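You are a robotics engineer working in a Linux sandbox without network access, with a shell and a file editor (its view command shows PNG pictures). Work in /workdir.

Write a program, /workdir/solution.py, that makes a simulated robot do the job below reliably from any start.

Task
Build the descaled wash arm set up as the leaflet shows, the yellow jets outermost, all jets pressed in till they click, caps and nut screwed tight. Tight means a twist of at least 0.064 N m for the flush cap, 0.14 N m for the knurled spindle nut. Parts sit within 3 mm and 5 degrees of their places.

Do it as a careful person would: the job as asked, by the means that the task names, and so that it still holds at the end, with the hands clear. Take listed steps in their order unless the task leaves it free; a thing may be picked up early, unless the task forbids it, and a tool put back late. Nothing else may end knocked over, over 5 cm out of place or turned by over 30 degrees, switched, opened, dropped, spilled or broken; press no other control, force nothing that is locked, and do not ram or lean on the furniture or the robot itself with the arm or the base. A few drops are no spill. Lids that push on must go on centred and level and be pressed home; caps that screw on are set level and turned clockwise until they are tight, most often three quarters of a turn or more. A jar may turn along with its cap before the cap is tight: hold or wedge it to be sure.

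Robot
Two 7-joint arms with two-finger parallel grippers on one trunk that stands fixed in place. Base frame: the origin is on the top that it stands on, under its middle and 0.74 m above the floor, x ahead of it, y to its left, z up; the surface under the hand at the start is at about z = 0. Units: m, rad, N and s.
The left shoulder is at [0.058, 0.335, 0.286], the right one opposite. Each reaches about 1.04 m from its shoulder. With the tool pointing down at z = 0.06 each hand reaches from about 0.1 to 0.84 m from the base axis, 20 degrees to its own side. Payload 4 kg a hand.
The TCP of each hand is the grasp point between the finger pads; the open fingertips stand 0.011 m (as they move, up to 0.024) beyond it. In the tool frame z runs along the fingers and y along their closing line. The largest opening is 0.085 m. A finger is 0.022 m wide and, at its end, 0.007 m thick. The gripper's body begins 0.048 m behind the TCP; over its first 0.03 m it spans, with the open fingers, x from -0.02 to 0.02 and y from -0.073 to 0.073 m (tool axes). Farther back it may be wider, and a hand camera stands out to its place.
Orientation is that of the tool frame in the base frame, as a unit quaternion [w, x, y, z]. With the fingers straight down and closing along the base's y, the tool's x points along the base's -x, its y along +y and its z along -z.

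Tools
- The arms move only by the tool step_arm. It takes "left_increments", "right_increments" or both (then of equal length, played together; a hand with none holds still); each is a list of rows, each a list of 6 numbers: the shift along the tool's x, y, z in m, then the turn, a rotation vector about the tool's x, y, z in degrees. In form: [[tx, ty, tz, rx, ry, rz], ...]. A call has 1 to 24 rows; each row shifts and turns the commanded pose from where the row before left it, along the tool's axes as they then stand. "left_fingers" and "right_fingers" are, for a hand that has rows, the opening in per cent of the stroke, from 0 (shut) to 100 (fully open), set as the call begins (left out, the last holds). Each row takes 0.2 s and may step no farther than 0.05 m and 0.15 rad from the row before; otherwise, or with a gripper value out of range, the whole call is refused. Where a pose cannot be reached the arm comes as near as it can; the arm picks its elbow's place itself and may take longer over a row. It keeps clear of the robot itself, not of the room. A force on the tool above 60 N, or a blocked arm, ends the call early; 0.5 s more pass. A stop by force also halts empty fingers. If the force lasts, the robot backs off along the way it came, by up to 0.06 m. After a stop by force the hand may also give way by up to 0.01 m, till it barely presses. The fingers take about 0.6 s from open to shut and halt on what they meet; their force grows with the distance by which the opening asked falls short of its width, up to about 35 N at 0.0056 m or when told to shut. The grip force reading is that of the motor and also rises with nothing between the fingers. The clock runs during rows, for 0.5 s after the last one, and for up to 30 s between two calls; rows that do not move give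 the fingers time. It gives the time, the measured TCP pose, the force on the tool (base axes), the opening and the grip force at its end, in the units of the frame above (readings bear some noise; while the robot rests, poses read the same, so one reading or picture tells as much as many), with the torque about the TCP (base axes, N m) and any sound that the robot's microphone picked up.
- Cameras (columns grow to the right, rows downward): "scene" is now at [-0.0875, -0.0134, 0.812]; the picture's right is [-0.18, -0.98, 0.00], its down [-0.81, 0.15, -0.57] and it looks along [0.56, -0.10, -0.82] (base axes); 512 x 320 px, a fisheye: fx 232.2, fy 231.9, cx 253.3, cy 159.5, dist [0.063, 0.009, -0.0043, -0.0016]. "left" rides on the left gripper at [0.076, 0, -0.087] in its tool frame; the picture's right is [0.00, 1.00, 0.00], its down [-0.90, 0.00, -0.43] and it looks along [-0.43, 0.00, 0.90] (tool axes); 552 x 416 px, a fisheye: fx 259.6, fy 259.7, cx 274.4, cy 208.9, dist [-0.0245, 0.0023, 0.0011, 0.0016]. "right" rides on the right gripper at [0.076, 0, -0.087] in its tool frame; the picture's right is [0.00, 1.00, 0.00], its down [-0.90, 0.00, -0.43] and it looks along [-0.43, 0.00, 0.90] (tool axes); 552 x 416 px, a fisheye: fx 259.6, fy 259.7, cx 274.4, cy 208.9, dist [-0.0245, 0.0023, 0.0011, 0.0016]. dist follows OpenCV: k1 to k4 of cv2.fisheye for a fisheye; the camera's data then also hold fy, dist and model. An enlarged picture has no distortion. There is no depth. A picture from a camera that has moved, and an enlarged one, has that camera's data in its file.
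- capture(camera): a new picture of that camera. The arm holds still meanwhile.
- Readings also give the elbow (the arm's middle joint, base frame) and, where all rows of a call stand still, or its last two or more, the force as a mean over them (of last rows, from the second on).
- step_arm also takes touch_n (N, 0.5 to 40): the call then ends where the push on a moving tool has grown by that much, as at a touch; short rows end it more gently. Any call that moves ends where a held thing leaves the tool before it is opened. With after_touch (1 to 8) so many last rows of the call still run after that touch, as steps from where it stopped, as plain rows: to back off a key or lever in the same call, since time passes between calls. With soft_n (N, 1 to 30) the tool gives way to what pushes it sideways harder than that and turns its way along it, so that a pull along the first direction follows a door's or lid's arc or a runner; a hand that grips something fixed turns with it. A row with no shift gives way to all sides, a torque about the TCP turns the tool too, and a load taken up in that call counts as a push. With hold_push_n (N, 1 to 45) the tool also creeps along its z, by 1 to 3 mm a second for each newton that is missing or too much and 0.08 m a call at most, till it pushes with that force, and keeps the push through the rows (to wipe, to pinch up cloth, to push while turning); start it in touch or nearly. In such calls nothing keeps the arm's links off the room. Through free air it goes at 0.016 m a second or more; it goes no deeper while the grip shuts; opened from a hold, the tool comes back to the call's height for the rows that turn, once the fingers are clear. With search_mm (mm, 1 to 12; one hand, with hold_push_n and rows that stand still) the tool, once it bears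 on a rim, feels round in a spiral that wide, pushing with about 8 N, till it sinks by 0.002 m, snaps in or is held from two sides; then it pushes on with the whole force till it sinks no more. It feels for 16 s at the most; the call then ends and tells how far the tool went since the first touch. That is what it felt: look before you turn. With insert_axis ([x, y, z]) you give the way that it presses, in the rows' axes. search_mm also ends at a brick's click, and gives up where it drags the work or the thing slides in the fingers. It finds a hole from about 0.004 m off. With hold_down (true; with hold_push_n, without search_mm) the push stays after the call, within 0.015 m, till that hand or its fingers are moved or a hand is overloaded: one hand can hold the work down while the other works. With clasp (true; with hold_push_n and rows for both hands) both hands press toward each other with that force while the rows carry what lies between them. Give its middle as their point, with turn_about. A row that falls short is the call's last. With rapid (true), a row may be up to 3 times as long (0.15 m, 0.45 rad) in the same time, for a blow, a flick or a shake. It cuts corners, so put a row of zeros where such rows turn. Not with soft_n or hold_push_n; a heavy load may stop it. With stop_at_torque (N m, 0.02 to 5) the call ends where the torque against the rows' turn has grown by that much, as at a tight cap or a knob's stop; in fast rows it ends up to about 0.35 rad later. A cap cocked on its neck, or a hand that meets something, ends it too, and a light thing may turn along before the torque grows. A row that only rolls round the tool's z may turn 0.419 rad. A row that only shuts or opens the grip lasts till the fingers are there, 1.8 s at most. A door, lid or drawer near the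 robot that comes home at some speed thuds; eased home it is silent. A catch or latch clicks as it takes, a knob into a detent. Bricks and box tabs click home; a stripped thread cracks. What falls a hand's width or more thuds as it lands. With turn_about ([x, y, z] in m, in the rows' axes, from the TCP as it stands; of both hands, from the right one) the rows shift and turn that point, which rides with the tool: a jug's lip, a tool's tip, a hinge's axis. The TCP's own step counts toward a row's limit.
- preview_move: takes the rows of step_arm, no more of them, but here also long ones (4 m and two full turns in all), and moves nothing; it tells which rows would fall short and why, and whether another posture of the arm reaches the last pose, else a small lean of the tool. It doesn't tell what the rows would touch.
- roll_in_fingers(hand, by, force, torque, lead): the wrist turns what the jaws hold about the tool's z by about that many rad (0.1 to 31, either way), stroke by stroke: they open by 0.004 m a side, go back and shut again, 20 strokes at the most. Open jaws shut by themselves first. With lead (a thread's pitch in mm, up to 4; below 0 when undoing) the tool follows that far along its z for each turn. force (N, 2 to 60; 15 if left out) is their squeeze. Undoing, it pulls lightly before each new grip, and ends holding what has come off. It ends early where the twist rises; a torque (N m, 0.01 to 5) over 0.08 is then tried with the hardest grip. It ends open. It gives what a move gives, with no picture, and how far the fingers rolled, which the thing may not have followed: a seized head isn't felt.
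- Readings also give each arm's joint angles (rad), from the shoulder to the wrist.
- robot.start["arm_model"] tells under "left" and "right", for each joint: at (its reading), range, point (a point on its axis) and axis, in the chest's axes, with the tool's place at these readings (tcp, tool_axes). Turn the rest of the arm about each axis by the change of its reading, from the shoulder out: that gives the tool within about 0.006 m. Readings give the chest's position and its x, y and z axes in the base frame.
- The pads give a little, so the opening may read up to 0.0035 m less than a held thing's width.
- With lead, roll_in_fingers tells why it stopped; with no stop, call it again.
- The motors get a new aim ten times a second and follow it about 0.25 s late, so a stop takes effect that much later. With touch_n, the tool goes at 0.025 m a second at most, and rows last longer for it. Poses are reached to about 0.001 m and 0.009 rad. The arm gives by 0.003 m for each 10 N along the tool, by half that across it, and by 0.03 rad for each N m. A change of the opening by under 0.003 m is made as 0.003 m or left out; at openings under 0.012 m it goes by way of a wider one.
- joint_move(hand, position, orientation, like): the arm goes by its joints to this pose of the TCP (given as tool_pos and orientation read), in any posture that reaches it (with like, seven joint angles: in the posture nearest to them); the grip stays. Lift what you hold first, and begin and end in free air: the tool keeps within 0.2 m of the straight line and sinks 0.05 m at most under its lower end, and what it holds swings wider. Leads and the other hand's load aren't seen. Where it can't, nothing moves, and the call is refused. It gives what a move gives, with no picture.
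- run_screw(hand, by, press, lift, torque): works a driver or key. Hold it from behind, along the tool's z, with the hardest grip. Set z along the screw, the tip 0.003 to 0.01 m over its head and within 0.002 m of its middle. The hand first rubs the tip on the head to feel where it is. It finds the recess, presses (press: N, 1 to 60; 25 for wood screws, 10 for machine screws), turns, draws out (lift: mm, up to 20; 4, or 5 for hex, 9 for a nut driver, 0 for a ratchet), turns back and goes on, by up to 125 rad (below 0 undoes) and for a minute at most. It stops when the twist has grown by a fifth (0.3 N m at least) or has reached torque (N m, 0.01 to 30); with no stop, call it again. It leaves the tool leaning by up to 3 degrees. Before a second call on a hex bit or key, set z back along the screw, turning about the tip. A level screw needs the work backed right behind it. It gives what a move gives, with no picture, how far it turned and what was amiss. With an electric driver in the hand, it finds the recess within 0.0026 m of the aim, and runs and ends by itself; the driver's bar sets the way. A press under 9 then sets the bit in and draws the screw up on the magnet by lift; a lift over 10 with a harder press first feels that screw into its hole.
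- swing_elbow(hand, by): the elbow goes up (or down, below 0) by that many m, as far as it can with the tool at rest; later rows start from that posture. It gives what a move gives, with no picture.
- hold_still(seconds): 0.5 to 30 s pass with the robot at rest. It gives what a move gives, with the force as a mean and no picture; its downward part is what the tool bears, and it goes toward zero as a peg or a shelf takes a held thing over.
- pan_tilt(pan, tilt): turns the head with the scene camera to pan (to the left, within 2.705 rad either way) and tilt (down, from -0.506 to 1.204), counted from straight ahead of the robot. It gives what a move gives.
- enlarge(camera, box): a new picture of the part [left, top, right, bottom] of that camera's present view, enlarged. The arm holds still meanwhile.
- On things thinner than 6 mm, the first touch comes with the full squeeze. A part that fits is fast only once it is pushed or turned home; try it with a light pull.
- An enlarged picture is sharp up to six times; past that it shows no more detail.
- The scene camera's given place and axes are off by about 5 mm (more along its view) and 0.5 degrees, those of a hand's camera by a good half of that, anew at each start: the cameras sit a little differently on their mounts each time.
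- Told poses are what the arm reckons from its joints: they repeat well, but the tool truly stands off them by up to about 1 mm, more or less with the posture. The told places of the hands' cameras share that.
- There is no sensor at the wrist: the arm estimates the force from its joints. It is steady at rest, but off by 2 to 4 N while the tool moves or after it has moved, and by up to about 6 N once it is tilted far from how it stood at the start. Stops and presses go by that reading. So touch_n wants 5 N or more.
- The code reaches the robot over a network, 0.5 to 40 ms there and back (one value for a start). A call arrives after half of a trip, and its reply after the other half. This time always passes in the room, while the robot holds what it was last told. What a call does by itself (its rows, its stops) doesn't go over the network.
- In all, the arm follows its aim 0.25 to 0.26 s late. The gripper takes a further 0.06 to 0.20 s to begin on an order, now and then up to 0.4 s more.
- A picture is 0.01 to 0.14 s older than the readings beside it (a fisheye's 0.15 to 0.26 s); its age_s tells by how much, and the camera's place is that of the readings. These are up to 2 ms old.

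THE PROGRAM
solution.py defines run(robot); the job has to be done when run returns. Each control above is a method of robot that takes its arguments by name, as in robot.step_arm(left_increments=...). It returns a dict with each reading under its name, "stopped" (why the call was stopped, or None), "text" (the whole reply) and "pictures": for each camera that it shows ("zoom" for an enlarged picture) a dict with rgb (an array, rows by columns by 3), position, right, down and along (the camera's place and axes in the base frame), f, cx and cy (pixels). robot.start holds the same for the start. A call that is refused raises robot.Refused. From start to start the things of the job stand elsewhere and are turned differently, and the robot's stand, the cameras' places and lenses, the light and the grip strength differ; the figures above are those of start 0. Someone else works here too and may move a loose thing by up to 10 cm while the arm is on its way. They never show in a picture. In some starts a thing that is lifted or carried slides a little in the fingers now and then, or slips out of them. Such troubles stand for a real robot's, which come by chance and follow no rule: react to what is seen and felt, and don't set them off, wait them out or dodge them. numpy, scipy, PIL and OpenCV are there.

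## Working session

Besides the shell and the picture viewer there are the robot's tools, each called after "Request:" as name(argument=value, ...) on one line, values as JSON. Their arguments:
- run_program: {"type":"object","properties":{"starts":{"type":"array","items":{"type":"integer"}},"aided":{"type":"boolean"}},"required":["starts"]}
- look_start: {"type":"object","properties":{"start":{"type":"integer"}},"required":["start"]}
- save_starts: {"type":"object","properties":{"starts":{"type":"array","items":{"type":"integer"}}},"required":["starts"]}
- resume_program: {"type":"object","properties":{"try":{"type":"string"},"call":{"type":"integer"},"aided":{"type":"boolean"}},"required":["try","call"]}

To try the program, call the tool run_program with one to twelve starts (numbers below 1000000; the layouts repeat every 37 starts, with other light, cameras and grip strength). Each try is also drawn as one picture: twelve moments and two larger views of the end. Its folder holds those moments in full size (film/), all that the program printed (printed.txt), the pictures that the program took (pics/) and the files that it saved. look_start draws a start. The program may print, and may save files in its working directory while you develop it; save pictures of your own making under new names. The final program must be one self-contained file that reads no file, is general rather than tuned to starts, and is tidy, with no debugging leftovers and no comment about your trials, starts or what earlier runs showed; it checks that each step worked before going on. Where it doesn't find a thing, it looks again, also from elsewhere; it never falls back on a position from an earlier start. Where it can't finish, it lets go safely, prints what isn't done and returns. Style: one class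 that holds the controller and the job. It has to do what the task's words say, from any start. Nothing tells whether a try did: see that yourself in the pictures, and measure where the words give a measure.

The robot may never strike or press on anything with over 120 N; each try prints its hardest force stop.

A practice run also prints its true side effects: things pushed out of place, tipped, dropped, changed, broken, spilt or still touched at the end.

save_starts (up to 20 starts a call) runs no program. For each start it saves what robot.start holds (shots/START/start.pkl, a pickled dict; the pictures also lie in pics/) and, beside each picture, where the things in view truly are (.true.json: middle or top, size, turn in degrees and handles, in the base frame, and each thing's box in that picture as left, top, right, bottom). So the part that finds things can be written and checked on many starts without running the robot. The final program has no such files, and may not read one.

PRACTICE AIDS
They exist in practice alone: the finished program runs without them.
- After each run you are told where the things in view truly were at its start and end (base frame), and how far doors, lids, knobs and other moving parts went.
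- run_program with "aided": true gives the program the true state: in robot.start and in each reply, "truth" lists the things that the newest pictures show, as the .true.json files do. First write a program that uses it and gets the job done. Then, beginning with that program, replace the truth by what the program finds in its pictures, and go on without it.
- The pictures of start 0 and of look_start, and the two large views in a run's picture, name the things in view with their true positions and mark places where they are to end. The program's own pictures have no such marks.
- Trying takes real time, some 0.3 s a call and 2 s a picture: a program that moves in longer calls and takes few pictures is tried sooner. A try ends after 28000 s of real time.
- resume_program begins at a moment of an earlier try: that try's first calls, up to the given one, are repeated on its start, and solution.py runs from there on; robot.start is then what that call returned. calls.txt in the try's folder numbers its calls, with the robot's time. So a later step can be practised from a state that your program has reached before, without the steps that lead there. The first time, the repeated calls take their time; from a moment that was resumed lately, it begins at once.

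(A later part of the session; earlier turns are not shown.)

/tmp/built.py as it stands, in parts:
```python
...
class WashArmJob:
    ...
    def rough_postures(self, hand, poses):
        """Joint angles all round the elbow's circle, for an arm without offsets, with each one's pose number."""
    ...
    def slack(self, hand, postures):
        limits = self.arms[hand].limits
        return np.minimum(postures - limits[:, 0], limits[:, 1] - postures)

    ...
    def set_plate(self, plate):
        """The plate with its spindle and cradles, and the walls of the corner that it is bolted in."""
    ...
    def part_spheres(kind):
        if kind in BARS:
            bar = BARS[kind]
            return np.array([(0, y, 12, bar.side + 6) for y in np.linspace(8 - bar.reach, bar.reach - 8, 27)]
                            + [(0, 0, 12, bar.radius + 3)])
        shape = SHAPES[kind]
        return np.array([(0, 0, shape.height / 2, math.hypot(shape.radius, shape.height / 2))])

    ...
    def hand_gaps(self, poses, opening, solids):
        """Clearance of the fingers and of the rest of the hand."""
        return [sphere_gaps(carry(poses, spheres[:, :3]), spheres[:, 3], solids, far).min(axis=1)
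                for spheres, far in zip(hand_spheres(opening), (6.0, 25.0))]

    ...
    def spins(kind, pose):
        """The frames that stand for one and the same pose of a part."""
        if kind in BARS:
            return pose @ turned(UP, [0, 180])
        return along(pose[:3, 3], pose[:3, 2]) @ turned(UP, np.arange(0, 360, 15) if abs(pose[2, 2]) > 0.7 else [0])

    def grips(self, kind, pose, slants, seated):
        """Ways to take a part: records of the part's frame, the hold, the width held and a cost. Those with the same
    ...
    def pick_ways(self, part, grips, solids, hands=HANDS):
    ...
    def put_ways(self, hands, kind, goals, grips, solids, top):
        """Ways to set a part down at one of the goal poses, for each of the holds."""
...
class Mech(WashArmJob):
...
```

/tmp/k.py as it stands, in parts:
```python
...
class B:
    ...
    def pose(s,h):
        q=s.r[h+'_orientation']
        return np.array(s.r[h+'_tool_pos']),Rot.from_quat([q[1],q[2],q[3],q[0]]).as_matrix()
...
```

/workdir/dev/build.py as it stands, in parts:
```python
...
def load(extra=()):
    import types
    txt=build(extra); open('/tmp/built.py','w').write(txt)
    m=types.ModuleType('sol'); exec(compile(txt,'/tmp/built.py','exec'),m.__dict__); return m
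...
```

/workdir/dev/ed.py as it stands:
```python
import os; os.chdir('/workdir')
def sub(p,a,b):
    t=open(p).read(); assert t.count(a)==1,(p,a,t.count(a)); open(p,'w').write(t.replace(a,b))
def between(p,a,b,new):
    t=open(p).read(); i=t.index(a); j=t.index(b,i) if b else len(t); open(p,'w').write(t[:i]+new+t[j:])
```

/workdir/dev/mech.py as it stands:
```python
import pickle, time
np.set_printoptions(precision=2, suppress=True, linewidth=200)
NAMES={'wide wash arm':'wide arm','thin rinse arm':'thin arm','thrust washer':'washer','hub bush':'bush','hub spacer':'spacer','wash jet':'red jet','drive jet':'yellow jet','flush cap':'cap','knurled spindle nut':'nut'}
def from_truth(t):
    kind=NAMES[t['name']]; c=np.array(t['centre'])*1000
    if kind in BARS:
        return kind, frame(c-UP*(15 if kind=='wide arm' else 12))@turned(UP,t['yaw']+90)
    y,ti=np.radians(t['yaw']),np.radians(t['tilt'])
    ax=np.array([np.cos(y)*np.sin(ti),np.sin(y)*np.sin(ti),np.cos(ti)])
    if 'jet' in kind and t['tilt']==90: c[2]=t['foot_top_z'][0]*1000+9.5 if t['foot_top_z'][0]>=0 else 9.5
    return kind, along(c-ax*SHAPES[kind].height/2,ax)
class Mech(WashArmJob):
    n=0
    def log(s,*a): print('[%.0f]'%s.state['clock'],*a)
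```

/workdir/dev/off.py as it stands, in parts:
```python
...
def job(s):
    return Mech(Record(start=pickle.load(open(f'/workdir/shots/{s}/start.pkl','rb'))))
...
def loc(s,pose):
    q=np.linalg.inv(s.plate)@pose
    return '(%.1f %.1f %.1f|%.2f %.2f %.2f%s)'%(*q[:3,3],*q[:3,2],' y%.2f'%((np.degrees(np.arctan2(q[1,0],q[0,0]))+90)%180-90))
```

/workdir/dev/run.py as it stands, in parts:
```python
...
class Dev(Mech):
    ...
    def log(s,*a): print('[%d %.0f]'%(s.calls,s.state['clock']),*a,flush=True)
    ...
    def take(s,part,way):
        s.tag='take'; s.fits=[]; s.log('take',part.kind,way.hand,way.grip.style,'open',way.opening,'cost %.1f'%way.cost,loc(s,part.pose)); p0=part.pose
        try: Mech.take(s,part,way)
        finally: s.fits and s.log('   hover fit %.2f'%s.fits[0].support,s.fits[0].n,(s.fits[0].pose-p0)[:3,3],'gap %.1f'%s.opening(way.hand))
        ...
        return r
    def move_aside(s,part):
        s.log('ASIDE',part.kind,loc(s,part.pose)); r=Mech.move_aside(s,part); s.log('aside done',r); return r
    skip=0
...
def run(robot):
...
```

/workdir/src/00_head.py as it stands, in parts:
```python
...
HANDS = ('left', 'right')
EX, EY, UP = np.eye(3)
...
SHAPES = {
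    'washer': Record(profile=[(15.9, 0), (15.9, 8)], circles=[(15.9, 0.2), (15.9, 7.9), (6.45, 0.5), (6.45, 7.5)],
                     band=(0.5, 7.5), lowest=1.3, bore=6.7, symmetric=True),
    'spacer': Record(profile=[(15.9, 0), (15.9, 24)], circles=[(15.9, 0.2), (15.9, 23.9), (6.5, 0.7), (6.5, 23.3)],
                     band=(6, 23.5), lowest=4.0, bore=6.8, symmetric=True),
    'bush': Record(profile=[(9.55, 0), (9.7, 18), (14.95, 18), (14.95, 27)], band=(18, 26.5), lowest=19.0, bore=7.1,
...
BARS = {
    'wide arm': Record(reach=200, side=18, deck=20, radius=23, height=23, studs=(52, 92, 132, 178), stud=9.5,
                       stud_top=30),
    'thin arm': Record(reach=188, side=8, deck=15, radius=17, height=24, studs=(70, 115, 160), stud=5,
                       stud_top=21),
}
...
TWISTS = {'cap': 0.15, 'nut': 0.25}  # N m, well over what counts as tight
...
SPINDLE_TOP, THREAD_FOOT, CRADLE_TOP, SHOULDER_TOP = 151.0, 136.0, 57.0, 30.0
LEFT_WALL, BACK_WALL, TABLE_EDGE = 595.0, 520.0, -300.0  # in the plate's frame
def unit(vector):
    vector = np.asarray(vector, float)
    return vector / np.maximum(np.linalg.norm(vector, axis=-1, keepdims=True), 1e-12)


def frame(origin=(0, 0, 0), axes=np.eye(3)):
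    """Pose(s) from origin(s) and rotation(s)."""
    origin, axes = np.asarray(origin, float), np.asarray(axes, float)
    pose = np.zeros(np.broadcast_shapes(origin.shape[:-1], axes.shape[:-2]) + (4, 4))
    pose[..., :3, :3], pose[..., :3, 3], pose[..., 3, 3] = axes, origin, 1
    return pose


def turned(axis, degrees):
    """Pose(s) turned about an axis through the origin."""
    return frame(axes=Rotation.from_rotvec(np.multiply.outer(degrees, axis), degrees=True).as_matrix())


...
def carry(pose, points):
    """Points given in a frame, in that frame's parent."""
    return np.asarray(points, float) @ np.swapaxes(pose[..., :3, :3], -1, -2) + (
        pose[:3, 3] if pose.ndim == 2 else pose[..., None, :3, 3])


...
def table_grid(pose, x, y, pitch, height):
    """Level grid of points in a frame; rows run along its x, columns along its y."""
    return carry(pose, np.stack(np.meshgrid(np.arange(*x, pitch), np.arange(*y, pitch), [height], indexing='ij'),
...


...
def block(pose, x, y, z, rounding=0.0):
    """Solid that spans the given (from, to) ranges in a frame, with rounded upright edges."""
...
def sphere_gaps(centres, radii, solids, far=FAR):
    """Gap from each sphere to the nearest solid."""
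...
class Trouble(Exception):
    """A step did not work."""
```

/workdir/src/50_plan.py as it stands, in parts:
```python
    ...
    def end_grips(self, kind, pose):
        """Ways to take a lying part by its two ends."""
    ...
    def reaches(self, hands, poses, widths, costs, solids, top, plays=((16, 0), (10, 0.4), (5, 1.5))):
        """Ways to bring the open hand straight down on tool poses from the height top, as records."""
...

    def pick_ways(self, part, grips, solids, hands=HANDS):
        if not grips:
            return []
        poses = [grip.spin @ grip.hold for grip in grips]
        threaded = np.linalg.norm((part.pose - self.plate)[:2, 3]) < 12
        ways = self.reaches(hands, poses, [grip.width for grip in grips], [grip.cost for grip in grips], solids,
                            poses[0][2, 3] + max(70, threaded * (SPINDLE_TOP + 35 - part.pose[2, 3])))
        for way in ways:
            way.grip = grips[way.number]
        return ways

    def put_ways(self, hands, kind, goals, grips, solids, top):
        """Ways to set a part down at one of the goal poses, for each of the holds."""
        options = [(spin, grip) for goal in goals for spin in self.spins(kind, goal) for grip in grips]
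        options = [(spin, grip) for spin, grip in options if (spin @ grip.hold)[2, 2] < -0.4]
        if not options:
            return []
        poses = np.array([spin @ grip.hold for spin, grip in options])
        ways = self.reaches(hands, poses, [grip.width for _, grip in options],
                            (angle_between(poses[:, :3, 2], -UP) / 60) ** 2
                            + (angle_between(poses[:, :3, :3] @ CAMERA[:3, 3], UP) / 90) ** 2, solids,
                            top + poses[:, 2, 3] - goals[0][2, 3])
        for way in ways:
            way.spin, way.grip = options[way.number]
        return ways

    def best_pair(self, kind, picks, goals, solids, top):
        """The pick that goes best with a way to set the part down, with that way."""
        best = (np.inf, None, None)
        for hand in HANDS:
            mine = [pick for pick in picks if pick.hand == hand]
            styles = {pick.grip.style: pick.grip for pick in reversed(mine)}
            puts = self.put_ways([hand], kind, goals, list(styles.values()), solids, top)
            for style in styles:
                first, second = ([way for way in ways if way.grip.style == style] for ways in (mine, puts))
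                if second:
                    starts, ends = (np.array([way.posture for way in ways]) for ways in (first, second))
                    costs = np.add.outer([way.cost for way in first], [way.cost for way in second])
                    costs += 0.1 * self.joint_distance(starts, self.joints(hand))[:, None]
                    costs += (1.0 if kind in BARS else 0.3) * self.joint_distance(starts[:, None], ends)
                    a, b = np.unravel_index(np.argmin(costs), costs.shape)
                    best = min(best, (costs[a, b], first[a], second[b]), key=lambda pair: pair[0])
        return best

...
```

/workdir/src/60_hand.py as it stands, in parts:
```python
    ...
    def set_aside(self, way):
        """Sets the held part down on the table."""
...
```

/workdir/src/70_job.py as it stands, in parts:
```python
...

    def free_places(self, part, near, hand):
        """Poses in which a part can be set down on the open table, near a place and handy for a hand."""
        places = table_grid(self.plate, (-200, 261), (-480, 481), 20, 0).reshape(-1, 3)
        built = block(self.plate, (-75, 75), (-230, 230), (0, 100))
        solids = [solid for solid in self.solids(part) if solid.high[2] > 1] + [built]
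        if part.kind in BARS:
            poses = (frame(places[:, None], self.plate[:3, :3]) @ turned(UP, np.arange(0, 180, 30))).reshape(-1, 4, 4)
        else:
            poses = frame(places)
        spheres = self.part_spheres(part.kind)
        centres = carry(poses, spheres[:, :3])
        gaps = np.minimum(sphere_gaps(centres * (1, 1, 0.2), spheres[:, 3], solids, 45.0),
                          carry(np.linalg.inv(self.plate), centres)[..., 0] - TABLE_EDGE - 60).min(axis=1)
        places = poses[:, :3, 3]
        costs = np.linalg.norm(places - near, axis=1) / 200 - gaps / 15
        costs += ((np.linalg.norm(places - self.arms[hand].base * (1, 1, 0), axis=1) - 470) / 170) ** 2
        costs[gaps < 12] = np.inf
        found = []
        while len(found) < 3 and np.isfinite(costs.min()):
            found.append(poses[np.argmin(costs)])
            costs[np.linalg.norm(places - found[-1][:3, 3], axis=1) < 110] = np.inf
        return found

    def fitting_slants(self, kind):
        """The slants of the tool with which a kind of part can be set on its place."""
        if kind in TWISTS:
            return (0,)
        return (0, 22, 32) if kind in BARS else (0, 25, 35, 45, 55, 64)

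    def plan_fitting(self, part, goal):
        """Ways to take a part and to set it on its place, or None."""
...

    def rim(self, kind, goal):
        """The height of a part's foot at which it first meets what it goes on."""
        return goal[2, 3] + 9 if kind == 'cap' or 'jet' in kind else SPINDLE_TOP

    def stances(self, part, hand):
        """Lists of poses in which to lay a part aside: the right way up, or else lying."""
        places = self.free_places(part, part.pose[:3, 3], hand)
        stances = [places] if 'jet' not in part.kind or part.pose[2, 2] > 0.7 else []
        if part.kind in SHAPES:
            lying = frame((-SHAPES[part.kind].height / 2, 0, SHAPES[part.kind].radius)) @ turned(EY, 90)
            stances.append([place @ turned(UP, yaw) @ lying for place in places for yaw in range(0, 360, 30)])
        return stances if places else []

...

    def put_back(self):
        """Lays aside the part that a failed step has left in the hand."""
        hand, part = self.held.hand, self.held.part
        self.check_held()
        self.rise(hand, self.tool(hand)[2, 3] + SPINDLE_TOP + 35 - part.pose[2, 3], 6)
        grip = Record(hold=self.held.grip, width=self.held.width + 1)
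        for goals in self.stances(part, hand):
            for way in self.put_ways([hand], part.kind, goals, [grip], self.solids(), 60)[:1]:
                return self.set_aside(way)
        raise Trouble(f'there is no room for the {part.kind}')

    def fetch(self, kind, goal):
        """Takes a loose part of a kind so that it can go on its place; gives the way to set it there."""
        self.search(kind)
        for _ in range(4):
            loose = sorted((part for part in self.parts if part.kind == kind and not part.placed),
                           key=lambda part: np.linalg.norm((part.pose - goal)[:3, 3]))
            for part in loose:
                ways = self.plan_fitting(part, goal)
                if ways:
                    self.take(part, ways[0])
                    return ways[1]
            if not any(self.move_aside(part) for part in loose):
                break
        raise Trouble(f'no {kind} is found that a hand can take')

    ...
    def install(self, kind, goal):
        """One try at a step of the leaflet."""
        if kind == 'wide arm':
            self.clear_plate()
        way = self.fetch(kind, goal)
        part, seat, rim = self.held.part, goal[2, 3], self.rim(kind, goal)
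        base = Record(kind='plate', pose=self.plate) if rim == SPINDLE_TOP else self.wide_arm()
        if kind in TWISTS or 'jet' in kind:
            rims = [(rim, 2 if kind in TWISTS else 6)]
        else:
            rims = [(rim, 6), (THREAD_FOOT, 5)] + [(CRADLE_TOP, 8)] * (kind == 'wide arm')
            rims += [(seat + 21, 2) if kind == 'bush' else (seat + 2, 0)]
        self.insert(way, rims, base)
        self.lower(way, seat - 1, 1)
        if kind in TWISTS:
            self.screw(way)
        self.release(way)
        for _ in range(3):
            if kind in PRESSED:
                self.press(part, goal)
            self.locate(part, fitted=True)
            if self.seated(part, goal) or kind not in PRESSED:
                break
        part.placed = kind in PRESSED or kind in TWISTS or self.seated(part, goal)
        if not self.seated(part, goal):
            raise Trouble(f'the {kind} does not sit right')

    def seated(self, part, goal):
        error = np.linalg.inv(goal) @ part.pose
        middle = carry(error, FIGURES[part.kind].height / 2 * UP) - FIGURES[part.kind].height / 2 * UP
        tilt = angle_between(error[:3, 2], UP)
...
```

```bash
cd /workdir; cat >> dev/off.py <<'EOF'
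def loads(run,call):
    f=glob.glob(f'/workdir/runs/{run}*/state_{call:04d}.pkl')[0]; st=int(f.split('start')[1].split('/')[0]); s=job(st)
    s.__dict__.update(pickle.load(open(f,'rb'))); s.set_plate(s.plate); return s
EOF
cat > /tmp/a.py <<'EOF'
from off import *
s=loads('027',845)
for p in s.parts: print(p.kind,p.placed,loc(s,p.pose))
part=[p for p in s.parts if p.kind=='cap'][0]
goal=s.goal(-178,58)
solids=s.solids(part)
g=s.grips('cap',part.pose,(0,),True)
print(len(g)); print(g[0].hold if g else None)
picks=s.pick_ways(part,g,solids); print(len(picks))
puts=s.put_ways(HANDS,'cap',[goal],g[:2],solids,goal[2,3]+44); print(len(puts))
for spin in s.spins('cap',goal):
    P=(spin@g[0].hold)[None]
    print(loc(s,P[0]),[np.round(s.hand_gaps(P,w,solids),1).ravel() for w in (28.2,33.2,38.2,44.2)])
EOF
./pp /tmp/a.py
```

```text
wide arm True (-0.3 0.1 37.3|0.02 0.00 1.00 y-0.07)
thin arm False (183.2 -13.8 14.5|-0.01 0.00 1.00 y-3.12)
red jet True (-0.2 -51.9 58.9|-0.00 0.00 1.00 y0.00)
red jet True (-0.5 92.0 58.9|0.00 0.00 1.00 y-0.00)
yellow jet True (0.4 131.8 58.5|-0.00 0.01 1.00 y0.00)
yellow jet True (-0.9 -132.2 58.6|0.00 0.00 1.00 y-0.00)
red jet True (-0.1 52.8 59.1|-0.00 0.00 1.00 y0.00)
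spacer False (307.5 196.7 0.3|-0.00 -0.01 1.00 y-60.91)
bush False (145.9 444.1 0.5|0.00 0.00 1.00 y-0.05)
bush True (-0.8 -0.7 44.1|0.00 0.04 1.00 y-0.00)
red jet True (-0.2 -91.3 59.1|-0.00 0.00 1.00 y0.00)
washer False (271.7 360.6 -0.6|-0.02 -0.02 1.00 y-0.07)
cap False (143.2 -409.1 -0.5|-0.01 0.00 1.00 y-41.65)
washer True (-0.5 0.5 30.0|-0.02 -0.03 1.00 y29.84)
nut False (-160.3 90.2 0.0|0.00 -0.00 1.00 y-72.56)
cap False (55.4 -423.7 -0.1|-0.00 -0.00 1.00 y-30.07)
96
[[-1.    0.    0.   -0.  ]
 [ 0.    1.    0.    0.  ]
 [-0.    0.   -1.   27.02]
 [ 0.    0.    0.    1.  ]]
384
192
(-0.5 -177.9 85.0|0.00 -0.00 -1.00 y-0.05) [array([ 3.5, 11.7]), array([ 3.9, 11.9]), array([ 3.6, 12.4]), array([ 0.6, 13.3])]
(-0.5 -177.9 85.0|0.00 0.00 -1.00 y14.95) [array([ 3.4, 12.3]), array([ 3.9, 12.4]), array([ 3.7, 12.7]), array([ 1. , 13.4])]
(-0.5 -177.9 85.0|0.00 0.00 -1.00 y29.95) [array([ 3.4, 14.1]), array([ 3.8, 13.6]), array([ 4.4, 13.4]), array([ 5.3, 13.7])]
(-0.5 -177.9 85.0|0.00 0.00 -1.00 y44.95) [array([ 3.4, 15. ]), array([ 3.8, 14.9]), array([ 4.4, 15. ]), array([ 5.3, 15.5])]
(-0.5 -177.9 85.0|0.00 0.00 -1.00 y59.95) [array([ 3.4, 17.8]), array([ 3.9, 18.2]), array([ 4.4, 18.7]), array([ 5.3, 19.8])]
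(-0.5 -177.9 85.0|0.00 0.00 -1.00 y74.95) [array([ 3.4, 22.1]), array([ 3.8, 23.1]), array([ 4.4, 24.2]), array([ 5.4, 25. ])]
(-0.5 -177.9 85.0|0.00 0.00 -1.00 y89.95) [array([ 3.4, 25. ]), array([ 3.8, 25. ]), array([ 4.8, 25. ]), array([ 6., 25.])]
(-0.5 -177.9 85.0|-0.00 0.00 -1.00 y-75.05) [array([ 3.4, 22.5]), array([ 3.8, 23.5]), array([ 4.4, 24.7]), array([ 5.4, 25. ])]
(-0.5 -177.9 85.0|-0.00 0.00 -1.00 y-60.05) [array([ 3.4, 18.1]), array([ 3.8, 18.5]), array([ 4.4, 19.1]), array([ 5.3, 20.2])]
(-0.5 -177.9 85.0|-0.00 0.00 -1.00 y-45.05) [array([ 3.4, 15.2]), array([ 3.8, 15.1]), array([ 4.4, 15.2]), array([ 5.3, 15.7])]
(-0.5 -177.9 85.0|-0.00 0.00 -1.00 y-30.05) [array([ 3.4, 14.1]), array([ 3.8, 13.6]), array([ 4.4, 13.5]), array([ 5.3, 13.8])]
(-0.5 -177.9 85.0|-0.00 0.00 -1.00 y-15.05) [array([ 3.4, 12.5]), array([ 3.8, 12.5]), array([ 3.9, 12.8]), array([ 1.2, 13.5])]
(-0.5 -177.9 85.0|-0.00 0.00 -1.00 y-0.05) [array([ 3.5, 11.7]), array([ 3.9, 11.9]), array([ 3.6, 12.4]), array([ 0.6, 13.3])]
(-0.5 -177.9 85.0|-0.00 -0.00 -1.00 y14.95) [array([ 3.4, 12.3]), array([ 3.9, 12.4]), array([ 3.7, 12.7]), array([ 1. , 13.4])]
(-0.5 -177.9 85.0|-0.00 -0.00 -1.00 y29.95) [array([ 3.4, 14.1]), array([ 3.8, 13.6]), array([ 4.4, 13.4]), array([ 5.3, 13.7])]
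(-0.5 -177.9 85.0|-0.00 -0.00 -1.00 y44.95) [array([ 3.4, 15. ]), array([ 3.8, 14.9]), array([ 4.4, 15. ]), array([ 5.3, 15.5])]
(-0.5 -177.9 85.0|-0.00 -0.00 -1.00 y59.95) [array([ 3.4, 17.8]), array([ 3.9, 18.2]), array([ 4.4, 18.7]), array([ 5.3, 19.8])]
(-0.5 -177.9 85.0|-0.00 -0.00 -1.00 y74.95) [array([ 3.4, 22.1]), array([ 3.8, 23.1]), array([ 4.4, 24.2]), array([ 5.4, 25. ])]
(-0.5 -177.9 85.0|-0.00 -0.00 -1.00 y89.95) [array([ 3.4, 25. ]), array([ 3.8, 25. ]), array([ 4.8, 25. ]), array([ 6., 25.])]
(-0.5 -177.9 85.0|0.00 -0.00 -1.00 y-75.05) [array([ 3.4, 22.5]), array([ 3.8, 23.5]), array([ 4.4, 24.7]), array([ 5.4, 25. ])]
(-0.5 -177.9 85.0|0.00 -0.00 -1.00 y-60.05) [array([ 3.4, 18.1]), array([ 3.8, 18.5]), array([ 4.4, 19.1]), array([ 5.3, 20.2])]
(-0.5 -177.9 85.0|0.00 -0.00 -1.00 y-45.05) [array([ 3.4, 15.2]), array([ 3.8, 15.1]), array([ 4.4, 15.2]), array([ 5.3, 15.7])]
(-0.5 -177.9 85.0|0.00 -0.00 -1.00 y-30.05) [array([ 3.4, 14.1]), array([ 3.8, 13.6]), array([ 4.4, 13.5]), array([ 5.3, 13.8])]
(-0.5 -177.9 85.0|0.00 -0.00 -1.00 y-15.05) [array([ 3.4, 12.5]), array([ 3.8, 12.5]), array([ 3.9, 12.8]), array([ 1.2, 13.5])]
```

```bash
cd /workdir; cat > /tmp/a.py <<'EOF'
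from off import *
s=loads('027',845)
for y in (-178,178):
  for part in [p for p in s.parts if p.kind=='cap']:
    goal=s.goal(y,58)
    r=s.plan_fitting(part,goal); print(y, r and (r[0].hand,r[0].cost,r[1].cost))
EOF
./pp /tmp/a.py; grep -n "STEP\|ASIDE\|cap:" runs/027_start0/printed.txt | head -30 | cut -c1-150; grep -n -A25 "STEP cap" runs/027_start0/printed.txt | head -60 | cut -c1-200; diff <(sed -n '/def fetch/,/def clear_plate/p' runs/027_start0/solution.py) <(sed -n '/def fetch/,/def clear_plate/p' src/70_job.py)
```

```text
-178 None
-178 None
178 ('right', np.float64(0.7240291199243771), np.float64(0.20894312594584477))
178 ('right', np.float64(0.9291052383713603), np.float64(0.20894312594584477))
1:[394 724] === STEP bush (0.0 -0.0 44.0|0.00 0.00 1.00 y0.00) cpu 0
15:[471 826] === STEP red jet (-0.3 -51.9 59.0|0.00 0.00 1.00 y0.00) cpu 2
26:[527 908] === STEP red jet (-0.2 52.1 59.0|0.00 0.00 1.00 y0.00) cpu 3
39:[585 997] === STEP red jet (-0.4 -91.9 59.0|0.00 0.00 1.00 y0.00) cpu 4
50:[645 1084] === STEP red jet (-0.1 92.1 59.0|0.00 0.00 1.00 y0.00) cpu 6
61:[702 1171] === STEP yellow jet (-0.4 -131.9 59.0|0.00 0.00 1.00 y0.00) cpu 8
72:[760 1250] === STEP yellow jet (-0.1 132.1 59.0|0.00 0.00 1.00 y0.00) cpu 9
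73:[760 1250] ASIDE yellow jet (-109.2 -64.5 10.2|0.91 -0.41 0.01 y-23.47)
91:[845 1376] === STEP cap (-0.5 -177.9 58.0|0.00 0.00 1.00 y0.00) cpu 13
92:[845 1376] ASIDE cap (55.4 -423.7 -0.1|-0.00 -0.00 1.00 y-30.07)
100:[876 1418] ASIDE cap (143.2 -409.1 -0.5|-0.01 0.00 1.00 y-41.65)
108:[906 1465] ASIDE cap (60.3 -479.5 -0.7|0.00 -0.00 1.00 y-47.21)
116:[938 1510] ASIDE cap (99.8 -479.8 0.0|-0.00 0.00 1.00 y58.25)
124:cap: no cap is found that a hand can take
125:[966 1549] === STEP cap (-0.5 -177.9 58.0|0.00 0.00 1.00 y0.00) cpu 22
126:[966 1549] ASIDE cap (100.8 -479.4 -0.3|0.00 -0.00 1.00 y-0.05)
134:[994 1587] ASIDE cap (99.8 -480.4 0.1|-0.00 0.00 1.00 y84.21)
142:[1025 1628] ASIDE cap (100.0 -480.2 -0.6|0.00 0.00 1.00 y-89.89)
150:[1052 1667] ASIDE cap (101.1 -478.9 -0.1|0.00 0.00 1.00 y29.95)
158:cap: no cap is found that a hand can take
159:[1083 1707] === STEP cap (-0.5 -177.9 58.0|0.00 0.00 1.00 y0.00) cpu 32
160:[1083 1707] ASIDE cap (180.5 -440.7 -0.2|-0.00 0.00 1.00 y-15.07)
168:[1115 1751] ASIDE cap (99.9 -480.8 -0.3|0.00 0.00 1.00 y-45.26)
176:[1146 1794] ASIDE cap (181.1 -440.4 -0.3|-0.00 0.00 1.00 y-0.05)
184:[1178 1838] ASIDE cap (179.1 -439.7 -0.2|0.00 0.00 1.00 y58.34)
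192:cap: no cap is found that a hand can take
193:[1209 1878] === STEP cap (-0.5 -177.9 58.0|0.00 0.00 1.00 y0.00) cpu 41
194:[1209 1878] ASIDE cap (181.0 -439.8 -0.3|-0.00 -0.00 1.00 y74.59)
202:[1240 1919] ASIDE cap (180.4 -440.3 -0.4|0.00 -0.00 1.00 y-0.05)
210:[1269 1958] ASIDE cap (180.0 -440.2 -0.5|-0.00 -0.00 1.00 y-0.06)
91:[845 1376] === STEP cap (-0.5 -177.9 58.0|0.00 0.00 1.00 y0.00) cpu 13
92-[845 1376] ASIDE cap (55.4 -423.7 -0.1|-0.00 -0.00 1.00 y-30.07)
93-[845 1376] take cap right (0, 0) open 44.2 cost 0.5 (55.4 -423.7 -0.1|-0.00 -0.00 1.00 y-30.07)
94-[857 1395]    hover fit 0.75 [110] [ 0.12  0.13 -0.05] gap 27.7
95-[862 1398]    grip sup 0.83 v[111] 1 moved [-0.3  -0.14  0.7 ] [-0.04 -0.03  0.  ] (60.4 -479.5 25.0|0.00 -0.00 1.00 y75.08) TRUE (59.5 -479.3 26.0|0.00 0.00 1.00 y-0.05)[0.026, 0.044]
96-[866 1402]    lower to 5.0 left -0.7 (60.2 -479.3 4.3|-0.01 -0.00 1.00 y75.08) F [-2.2  0.1  2.4] 
97-[867 1404]    lower to -1.0 left 0.1 (60.8 -479.4 -0.9|-0.01 -0.00 1.00 y75.08) F [-2.6 -0.1  3.5] 
98-[876 1418] measure cap True sup 0.79 v[112, 113] (60.3 -479.5 -0.7|0.00 -0.00 1.00 y-47.21) TRUE (60.5 -478.3 0.0|0.00 0.00 1.00 y-0.05)[0.0, 0.018]
99-[876 1418] aside done True
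100-[876 1418] ASIDE cap (143.2 -409.1 -0.5|-0.01 0.00 1.00 y-41.65)
101-[876 1418] take cap right (0, 1) open 44.2 cost 0.4 (143.2 -409.1 -0.5|-0.01 0.00 1.00 y-41.65)
102-[887 1441]    hover fit 0.79 [114] [-0.13  0.3  -0.01] gap 28.1
103-[892 1444]    grip sup 0.78 v[115] 1 moved [0.13 0.31 0.28] [ 0.06 -0.02  0.  ] (180.8 -439.7 24.3|0.00 -0.01 1.00 y-15.05) TRUE (179.6 -439.4 25.0|0.00 0.00 1.00 y-0.05)[0.025, 0.043]
104-[896 1448]    lower to 5.0 left 0.8 (179.9 -440.2 5.8|-0.00 0.00 1.00 y-15.07) F [-1.8  0.   1.5] 
105-[897 1450]    lower to -1.0 left 0.4 (180.9 -440.7 -0.6|-0.00 0.00 1.00 y-15.07) F [-1.5 -0.4  3.8] 
106-[906 1465] measure cap True sup 0.82 v[116, 117] (180.5 -440.7 -0.2|-0.00 0.00 1.00 y-15.07) TRUE (179.6 -440.4 0.0|0.00 0.00 1.00 y-0.05)[0.0, 0.018]
107-[906 1465] aside done True
108-[906 1465] ASIDE cap (60.3 -479.5 -0.7|0.00 -0.00 1.00 y-47.21)
109-[906 1465] take cap right (0, 1) open 44.2 cost 0.4 (60.3 -479.5 -0.7|0.00 -0.00 1.00 y-47.21)
110-[918 1486]    hover fit 0.75 [118] [-0.2   0.16  0.01] gap 28.1
111-[923 1489]    grip sup 0.80 v[119] 1 moved [-0.44 -0.11  0.19] [ 0.06 -0.07 -0.  ] (99.1 -479.8 25.0|0.00 -0.00 1.00 y-59.64) TRUE (98.5 -479.4 26.0|0.00 0.00 1.00 y-0.05)[0.026, 0.044]
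112-[927 1493]    lower to 5.0 left 0.2 (99.6 -479.2 5.2|-0.00 -0.00 1.00 y-59.74) F [-3.6  0.9  2.2] 
113-[928 1495]    lower to -1.0 left 0.4 (99.5 -479.3 -0.6|-0.00 0.00 1.00 y-59.74) F [-2.4 -0.2  5.3] 
114-[938 1510] measure cap True sup 0.79 v[120, 121] (99.8 -479.8 0.0|-0.00 0.00 1.00 y58.25) TRUE (99.5 -479.4 0.0|0.00 0.00 1.00 y-0.05)[0.0, 0.018]
115-[938 1510] aside done True
116-[938 1510] ASIDE cap (99.8 -479.8 0.0|-0.00 0.00 1.00 y58.25)
--
125:[966 1549] === STEP cap (-0.5 -177.9 58.0|0.00 0.00 1.00 y0.00) cpu 22
126-[966 1549] ASIDE cap (100.8 -479.4 -0.3|0.00 -0.00 1.00 y-0.05)
127-[966 1549] take cap right (0, 1) open 44.2 cost 0.4 (100.8 -479.4 -0.3|0.00 -0.00 1.00 y-0.05)
128-[975 1564]    hover fit 0.78 [126] [ 0.03  0.02 -0.05] gap 28.1
129-[980 1568]    grip sup 0.78 v[127] 1 moved [-0.43 -0.17  0.41] [ 0.03 -0.2   0.  ] (99.6 -479.9 24.4|0.00 -0.00 1.00 y-30.05) TRUE (99.5 -479.4 25.0|0.00 0.00 1.00 y-0.05)[0.025, 0.043]
130-[984 1571]    lower to 5.0 left 0.3 (99.6 -480.0 5.3|-0.00 0.01 1.00 y-30.05) F [-1.3  0.1  2. ] 
131-[985 1573]    lower to -1.0 left 0.6 (99.3 -480.1 -0.4|-0.00 0.01 1.00 y-30.05) F [-1.6  0.2  6.3] 
132-[994 1587] measure cap True sup 0.73 v[128, 129] (99.8 -480.4 0.1|-0.00 0.00 1.00 y84.21) TRUE (99.5 -479.4 0.0|0.00 0.00 1.00 y-0.05)[0.0, 0.018]
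133-[994 1587] aside done True
134-[994 1587] ASIDE cap (99.8 -480.4 0.1|-0.00 0.00 1.00 y84.21)
135-[994 1587] take cap right (0, 0) open 44.2 cost 0.4 (99.8 -480.4 0.1|-0.00 0.00 1.00 y84.21)
136-[1006 1605]    hover fit 0.77 [130] [-0.19  0.1  -0.06] gap 28.1
137-[1011 1608]    grip sup 0.82 v[131] 1 moved [-0.45 -0.15  0.75] [-0.05 -0.    0.  ] (99.6 -478.9 24.4|-0.00 0.00 1.00 y89.62) TRUE (98.5 -478.4 25.0|0.00 0.00 1.00 y-0.05)[0.025, 0.043]
138-[1015 1612]    lower to 5.0 left -0.2 (100.0 -479.6 4.8|0.00 0.00 1.00 y-89.89) F [-2.1  1.5  4.3] 
139-[1016 1614]    lower to -1.0 left 0.6 (100.1 -480.0 -0.4|0.01 0.00 1.00 y-89.89) F [-2.   1.6  4.7] 
140-[1025 1628] measure cap True sup 0.80 v[132, 133] (100.0 -480.2 -0.6|0.00 0.00 1.00 y-89.89) TRUE (99.5 -479.4 0.0|0.00 0.00 1.00 y-0.05)[0.0, 0.018]
141-[1025 1628] aside done True
142-[1025 1628] ASIDE cap (100.0 -480.2 -0.6|0.00 0.00 1.00 y-89.89)
143-[1025 1628] take cap right (0, 1) open 44.2 cost 0.4 (100.0 -480.2 -0.6|0.00 0.00 1.00 y-89.89)
144-[1034 1644]    hover fit 0.85 [134] [ 0.07 -0.06  0.02] gap 28.1
145-[1037 1645]    grip sup 0.78 v[135] 1 moved [-0.48  0.08 -0.17] [-0.05 -0.45 -0.  ] (99.5 -480.1 25.0|0.01 0.00 1.00 y29.94) TRUE (99.5 -479.4 26.0|0.00 0.00 1.00 y-0.05)[0.026, 0.044]
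146-[1041 1649]    lower to 5.0 left -0.0 (100.4 -479.4 5.0|-0.00 -0.00 1.00 y29.95) F [-1.4  0.6  2.5] 
147-[1042 1651]    lower to -1.0 left 0.7 (100.9 -478.8 -0.3|-0.00 -0.00 1.00 y29.95) F [-2.3 -0.9  3.1] 
148-[1052 1667] measure cap True sup 0.80 v[136, 137] (101.1 -478.9 -0.1|0.00 0.00 1.00 y29.95) TRUE (100.5 -478.4 0.0|0.00 0.00 1.00 y-0.05)[0.0, 0.018]
149-[1052 1667] aside done True
150-[1052 1667] ASIDE cap (101.1 -478.9 -0.1|0.00 0.00 1.00 y29.95)
--
159:[1083 1707] === STEP cap (-0.5 -177.9 58.0|0.00 0.00 1.00 y0.00) cpu 32
160-[1083 1707] ASIDE cap (180.5 -440.7 -0.2|-0.00 0.00 1.00 y-15.07)
161-[1083 1707] take cap right (0, 1) open 44.2 cost 0.4 (180.5 -440.7 -0.2|-0.00 0.00 1.00 y-15.07)
162-[1095 1726]    hover fit 0.86 [142] [ 0.04  0.01 -0.02] gap 27.7
163-[1100 1729]    grip sup 0.70 v[143] 1 moved [-0.1  -0.15  0.22] [ 0.06 -0.31  0.  ] (179.5 -439.7 24.2|0.00 -0.00 1.00 y-0.05) TRUE (179.6 -439.4 25.0|0.00 0.00 1.00 y-0.05)[0.025, 0.043]
164-[1104 1732]    lower to 5.0 left -0.5 (180.2 -439.9 4.5|0.01 -0.00 1.00 y-0.05) F [-3.   0.5  1.8] 
```

```bash
cd /workdir; cat > /tmp/a.py <<'EOF'
from off import *
s=loads('027',845)
part=[p for p in s.parts if p.kind=='cap'][0]
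solids=s.solids(part)
g=s.grips('cap',part.pose,(0,),True)
goal=s.goal(-178,58); print(goal[:3,3], s.arms['right'].base, s.arms['right'].limits, s.arms['right'].lengths)
for h in HANDS:
    print(h,len(s.pick_ways(part,g,solids,[h])),len(s.put_ways([h],'cap',[goal],g[:2],solids,goal[2,3]+44)))
poses=s.spins('cap',goal)@g[0].hold
P,idx=s.rough_postures('right',poses)
sl=s.slack('right',P); ok=sl.min(1)>0
print(len(P),ok.sum(),(sl<0).sum(0))
print(P[:5])
EOF
./pp /tmp/a.py; python3 - <<'EOF'
import pickle,json,glob,numpy as np
for s in range(25):
    st=pickle.load(open(f'/workdir/shots/{s}/start.pkl','rb'))
    cal=pickle.load(open('/workdir/dev/cal.pkl','rb'))
    if (s,'right') in cal: P=cal[s,'right'][0]; print(s,np.round(P[:2,3]),round(np.degrees(np.arctan2(P[1,0],P[0,0]))))
EOF
```

```text
[ 259.74 -198.63   58.  ] [  60.  -330.1  157.5] [[-3.05  3.05]
 [-2.2   2.2 ]
 [-3.05  3.05]
 [ 0.03  2.53]
 [-3.05  3.05]
 [-2.04  2.04]
 [-3.05  3.05]] [420.75 314.41 309.5 ]
left 0 192
right 384 0
720 655 [24  0 24  0  0  0 18]
[[ 1.39  1.47  2.06  2.47 -1.12  1.78 -1.99]
 [ 1.47  1.29  1.9   2.47 -1.14  1.55 -2.1 ]
 [ 1.52  1.1   1.74  2.47 -1.14  1.31 -2.21]
 [ 1.54  0.91  1.58  2.47 -1.11  1.07 -2.33]
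 [ 1.52  0.71  1.39  2.47 -1.04  0.84 -2.48]]
1 [260. -20.] 0
2 [260. -19.] 0
3 [261. -20.] 0
4 [260.  80.] 0
5 [ 260. -119.] 0
7 [ 260. -119.] 0
9 [260. -19.] 0
14 [453. 368.] -45
20 [211.  80.] 0
21 [ 259. -121.] 0
22 [210. -20.] 0
24 [260.  29.] 0
```

```bash
cd /workdir; cat > /tmp/e.py <<'EOF'
from ed import *
J='src/70_job.py'
between(J,"    def free_places(","    def fitting_slants",'''    def free_places(self, part, hands):
        """Poses in which a part can be set down on the open table, near it and handy for the hands."""
        places = table_grid(self.plate, (-200, 261), (-480, 481), 20, 0).reshape(-1, 3)
        built = block(self.plate, (-75, 75), (-230, 230), (0, 100))
        solids = [solid for solid in self.solids(part) if solid.high[2] > 1] + [built]
        if part.kind in BARS:
            poses = (frame(places[:, None], self.plate[:3, :3]) @ turned(UP, np.arange(0, 180, 30))).reshape(-1, 4, 4)
        else:
            poses = frame(places)
        spheres = self.part_spheres(part.kind)
        centres = carry(poses, spheres[:, :3])
        gaps = np.minimum(sphere_gaps(centres * (1, 1, 0.2), spheres[:, 3], solids, 45.0),
                          carry(np.linalg.inv(self.plate), centres)[..., 0] - TABLE_EDGE - 60).min(axis=1)
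        places = poses[:, :3, 3]
        costs = np.linalg.norm(places - part.pose[:3, 3], axis=1) / 250 - gaps / 15
        for hand in set(hands):
            costs += ((np.linalg.norm(places - self.arms[hand].base * (1, 1, 0), axis=1) - 480) / 150) ** 4
        costs[gaps < 12] = np.inf
        found = []
        while len(found) < 4 and np.isfinite(costs.min()):
            found.append(poses[np.argmin(costs)])
            costs[np.linalg.norm(places - found[-1][:3, 3], axis=1) < 90] = np.inf
        return found

''')
between(J,"    def fitting_slants","    def rim(",'''    def fitting_grips(self, kind, pose):
        """The grips with which a part can be set on its place."""
        slants = (0,) if kind in TWISTS else (0, 22, 32) if kind in BARS else (0, 25, 35, 45, 55, 64)
        poses = [pose]
        if kind in SHAPES and SHAPES[kind].symmetric:
            poses.append(pose @ frame(SHAPES[kind].height * UP) @ turned(EX, 180))
        return [grip for pose in poses for grip in self.grips(kind, pose, slants, True)]

    def plan_fitting(self, part, pose, goal):
        """Ways to take a part from a pose and to set it on its place, or None."""
        solids = self.solids(part)
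        picks = self.pick_ways(self.fitting_grips(part.kind, pose), solids)
        return self.best_pair(part.kind, picks, [goal], solids, self.rim(part.kind, goal) + 35)

''')
between(J,"    def stances(","    def put_back",'''    def stances(self, part, hands):
        """Lists of poses in which to lay a part aside: the right way up, or else lying."""
        places = self.free_places(part, hands)
        stances = [places] if 'jet' not in part.kind or part.pose[2, 2] > 0.7 else []
        if part.kind in SHAPES:
            lying = frame((-SHAPES[part.kind].height / 2, 0, SHAPES[part.kind].radius)) @ turned(EY, 90)
            stances.append([place @ turned(UP, yaw) @ lying for place in places for yaw in range(0, 360, 30)])
        return stances if places else []

    def aside_ways(self, part, goal):
        """Yields ways to take a part and to lay it on the open table, within reach of a hand that can fit it."""
        solids, bar = self.solids(part), part.kind in BARS
        grips = self.grips(part.kind, part.pose, (0, 22) if bar else range(0, 181, 15), False)
        if not bar and abs(part.pose[2, 2]) < 0.5:
            grips += self.end_grips(part.kind, part.pose)
        picks = self.pick_ways(grips, solids)
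        fitters = [] if goal is None else self.pick_ways(self.fitting_grips(part.kind, goal), solids)
        for poses in self.stances(part, [way.hand for way in picks[:1] + fitters[:1]]):
            for _ in range(4):
                ways = poses and self.best_pair(part.kind, picks, poses, solids, 60)
                if ways:
                    yield ways
                    poses = [pose for pose in poses if np.linalg.norm((pose - ways[1].spin)[:3, 3]) > 1]

    def move_aside(self, part, goal=None):
        """Lays a part where it is easy to take, best so that it can go straight to its place from there."""
        chosen = None
        for ways in self.aside_ways(part, goal):
            chosen = chosen or ways
            if goal is None or self.plan_fitting(part, ways[1].spin, goal):
                chosen = ways
                break
        if chosen:
            self.take(part, chosen[0])
            self.set_aside(chosen[1])
        return bool(chosen)

''')
sub(J,"self.stances(part, hand):\n            for way","self.stances(part, [hand]):\n            for way")
sub(J,"self.plan_fitting(part, goal)\n","self.plan_fitting(part, part.pose, goal)\n")
sub(J,"any(self.move_aside(part) for part in loose)","any(self.move_aside(part, goal) for part in loose)")
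sub(J,"""            raise Trouble(f'the {kind} does not sit right')
""","""            raise Trouble(f'the {kind} does not sit right')
        if kind in BARS:
            ahead = unit(part.pose[:3, 1] * (1, 1, 0))
            part.pose = frame((*carry(part.pose, 22 * UP)[:2], seat), np.column_stack([np.cross(ahead, UP), ahead, UP]))
""")
P='src/50_plan.py'
between(P,"    def pick_ways","    def put_ways",'''    def pick_ways(self, grips, solids):
        """Ways to take a part with one of the grips, and to lift it clear, also of the spindle."""
        if not grips:
            return []
        poses, foot = [grip.spin @ grip.hold for grip in grips], grips[0].spin[:3, 3]
        threaded = np.linalg.norm((foot - self.plate[:3, 3])[:2]) < 12
        ways = self.reaches(HANDS, poses, [grip.width for grip in grips], [grip.cost for grip in grips], solids,
                            poses[0][2, 3] + max(70, threaded * (SPINDLE_TOP + 35 - foot[2])))
        for way in ways:
            way.grip = grips[way.number]
        return ways

''')
sub(P,"""            way.spin, way.grip = options[way.number]
""","""            way.spin, way.grip = options[way.number]
            way.cost += 5 * (kind in TWISTS) * max(way.posture[6] - 0.3, 0)  # room for the wrist to screw
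""")
sub(P,'''"""The pick that goes best with a way to set the part down, with that way."""
        best = (np.inf, None, None)''','''"""The pick that goes best with a way to set the part down, with that way; or None."""
        best = (np.inf, None)''')
sub(P,"(costs[a, b], first[a], second[b]), key=lambda pair: pair[0])\n        return best","(costs[a, b], (first[a], second[b])), key=lambda pair: pair[0])\n        return best[1]")
sub('dev/run.py',"""    def move_aside(s,part):
        s.log('ASIDE',part.kind,loc(s,part.pose)); r=Mech.move_aside(s,part);""","""    def move_aside(s,part,*a):
        s.log('ASIDE',part.kind,loc(s,part.pose)); r=Mech.move_aside(s,part,*a);""")
EOF
./pp /tmp/e.py; cat > /tmp/a.py <<'EOF'
from off import *
s=loads('027',845)
goal=s.goal(-178,58)
for part in [p for p in s.parts if p.kind=='cap']:
    t=time.time()
    for a,b in s.aside_ways(part,goal):
        r=s.plan_fitting(part,b.spin,goal)
        print(a.hand,loc(s,b.spin),round(a.cost,1),round(b.cost,1),r and (r[0].hand,r[0].cost,r[1].cost,r[1].posture),round(time.time()-t,1))
EOF
./pp /tmp/a.py
```

```text
right (120.0 -180.0 0.0|0.00 0.00 1.00 y-15.05) 0.4 0.2 ('left', np.float64(0.7868579417597222), np.float64(0.21471709399398467), array([ 1.21,  0.76, -0.  ,  1.31,  0.  ,  1.07, -0.16])) 0.9
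right (240.0 -0.0 0.0|0.00 0.00 1.00 y44.95) 0.4 0.2 ('left', np.float64(0.7592421258318365), np.float64(0.21471523006851415), array([ 1.21,  0.76, -0.  ,  1.31,  0.  ,  1.07, -1.99])) 1.3
right (140.0 160.0 0.0|0.00 0.00 1.00 y29.95) 0.4 0.3 ('left', np.float64(0.7225000000000007), np.float64(0.21891908808969948), array([ 1.4 ,  0.78,  0.37,  1.32, -0.29,  1.09,  0.05])) 1.6
right (-140.0 -0.0 0.0|0.00 0.00 1.00 y29.95) 0.7 0.5 None 1.7
left (-144.5 7.8 14.1|0.50 -0.87 0.00 y-60.05) 2.4 0.9 None 1.9
left (124.5 -187.8 14.1|-0.50 0.87 0.00 y-60.05) 2.4 0.9 None 2.0
left (140.0 151.0 14.1|0.00 1.00 0.00 y89.95) 2.4 0.9 None 2.1
left (120.0 -189.0 14.1|0.00 1.00 0.00 y89.95) 2.4 1.1 None 2.2
right (120.0 -180.0 0.0|0.00 0.00 1.00 y-15.05) 0.6 0.2 ('left', np.float64(0.7868579417597222), np.float64(0.21471709399398467), array([ 1.21,  0.76, -0.  ,  1.31,  0.  ,  1.07, -0.16])) 0.9
right (240.0 -0.0 0.0|0.00 0.00 1.00 y-0.05) 0.7 0.2 ('left', np.float64(0.7592421258318365), np.float64(0.21471523006851415), array([ 1.21,  0.76, -0.  ,  1.31,  0.  ,  1.07, -1.99])) 1.3
right (140.0 160.0 0.0|0.00 0.00 1.00 y29.95) 0.7 0.2 ('left', np.float64(0.7225000000000007), np.float64(0.21891908808969948), array([ 1.4 ,  0.78,  0.37,  1.32, -0.29,  1.09,  0.05])) 1.7
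right (-140.0 -0.0 0.0|0.00 0.00 1.00 y29.95) 0.7 0.5 None 1.8
left (-144.5 7.8 14.1|0.50 -0.87 0.00 y-60.05) 2.2 0.9 None 1.9
left (124.5 -187.8 14.1|-0.50 0.87 0.00 y-60.05) 2.2 0.9 None 2.1
left (140.0 151.0 14.1|0.00 1.00 0.00 y89.95) 2.2 0.9 None 2.2
left (120.0 -189.0 14.1|0.00 1.00 0.00 y89.95) 2.2 1.1 None 2.3
```

```bash
cd /workdir; ./mk 027_start0 845
```

```text
(no output)
```

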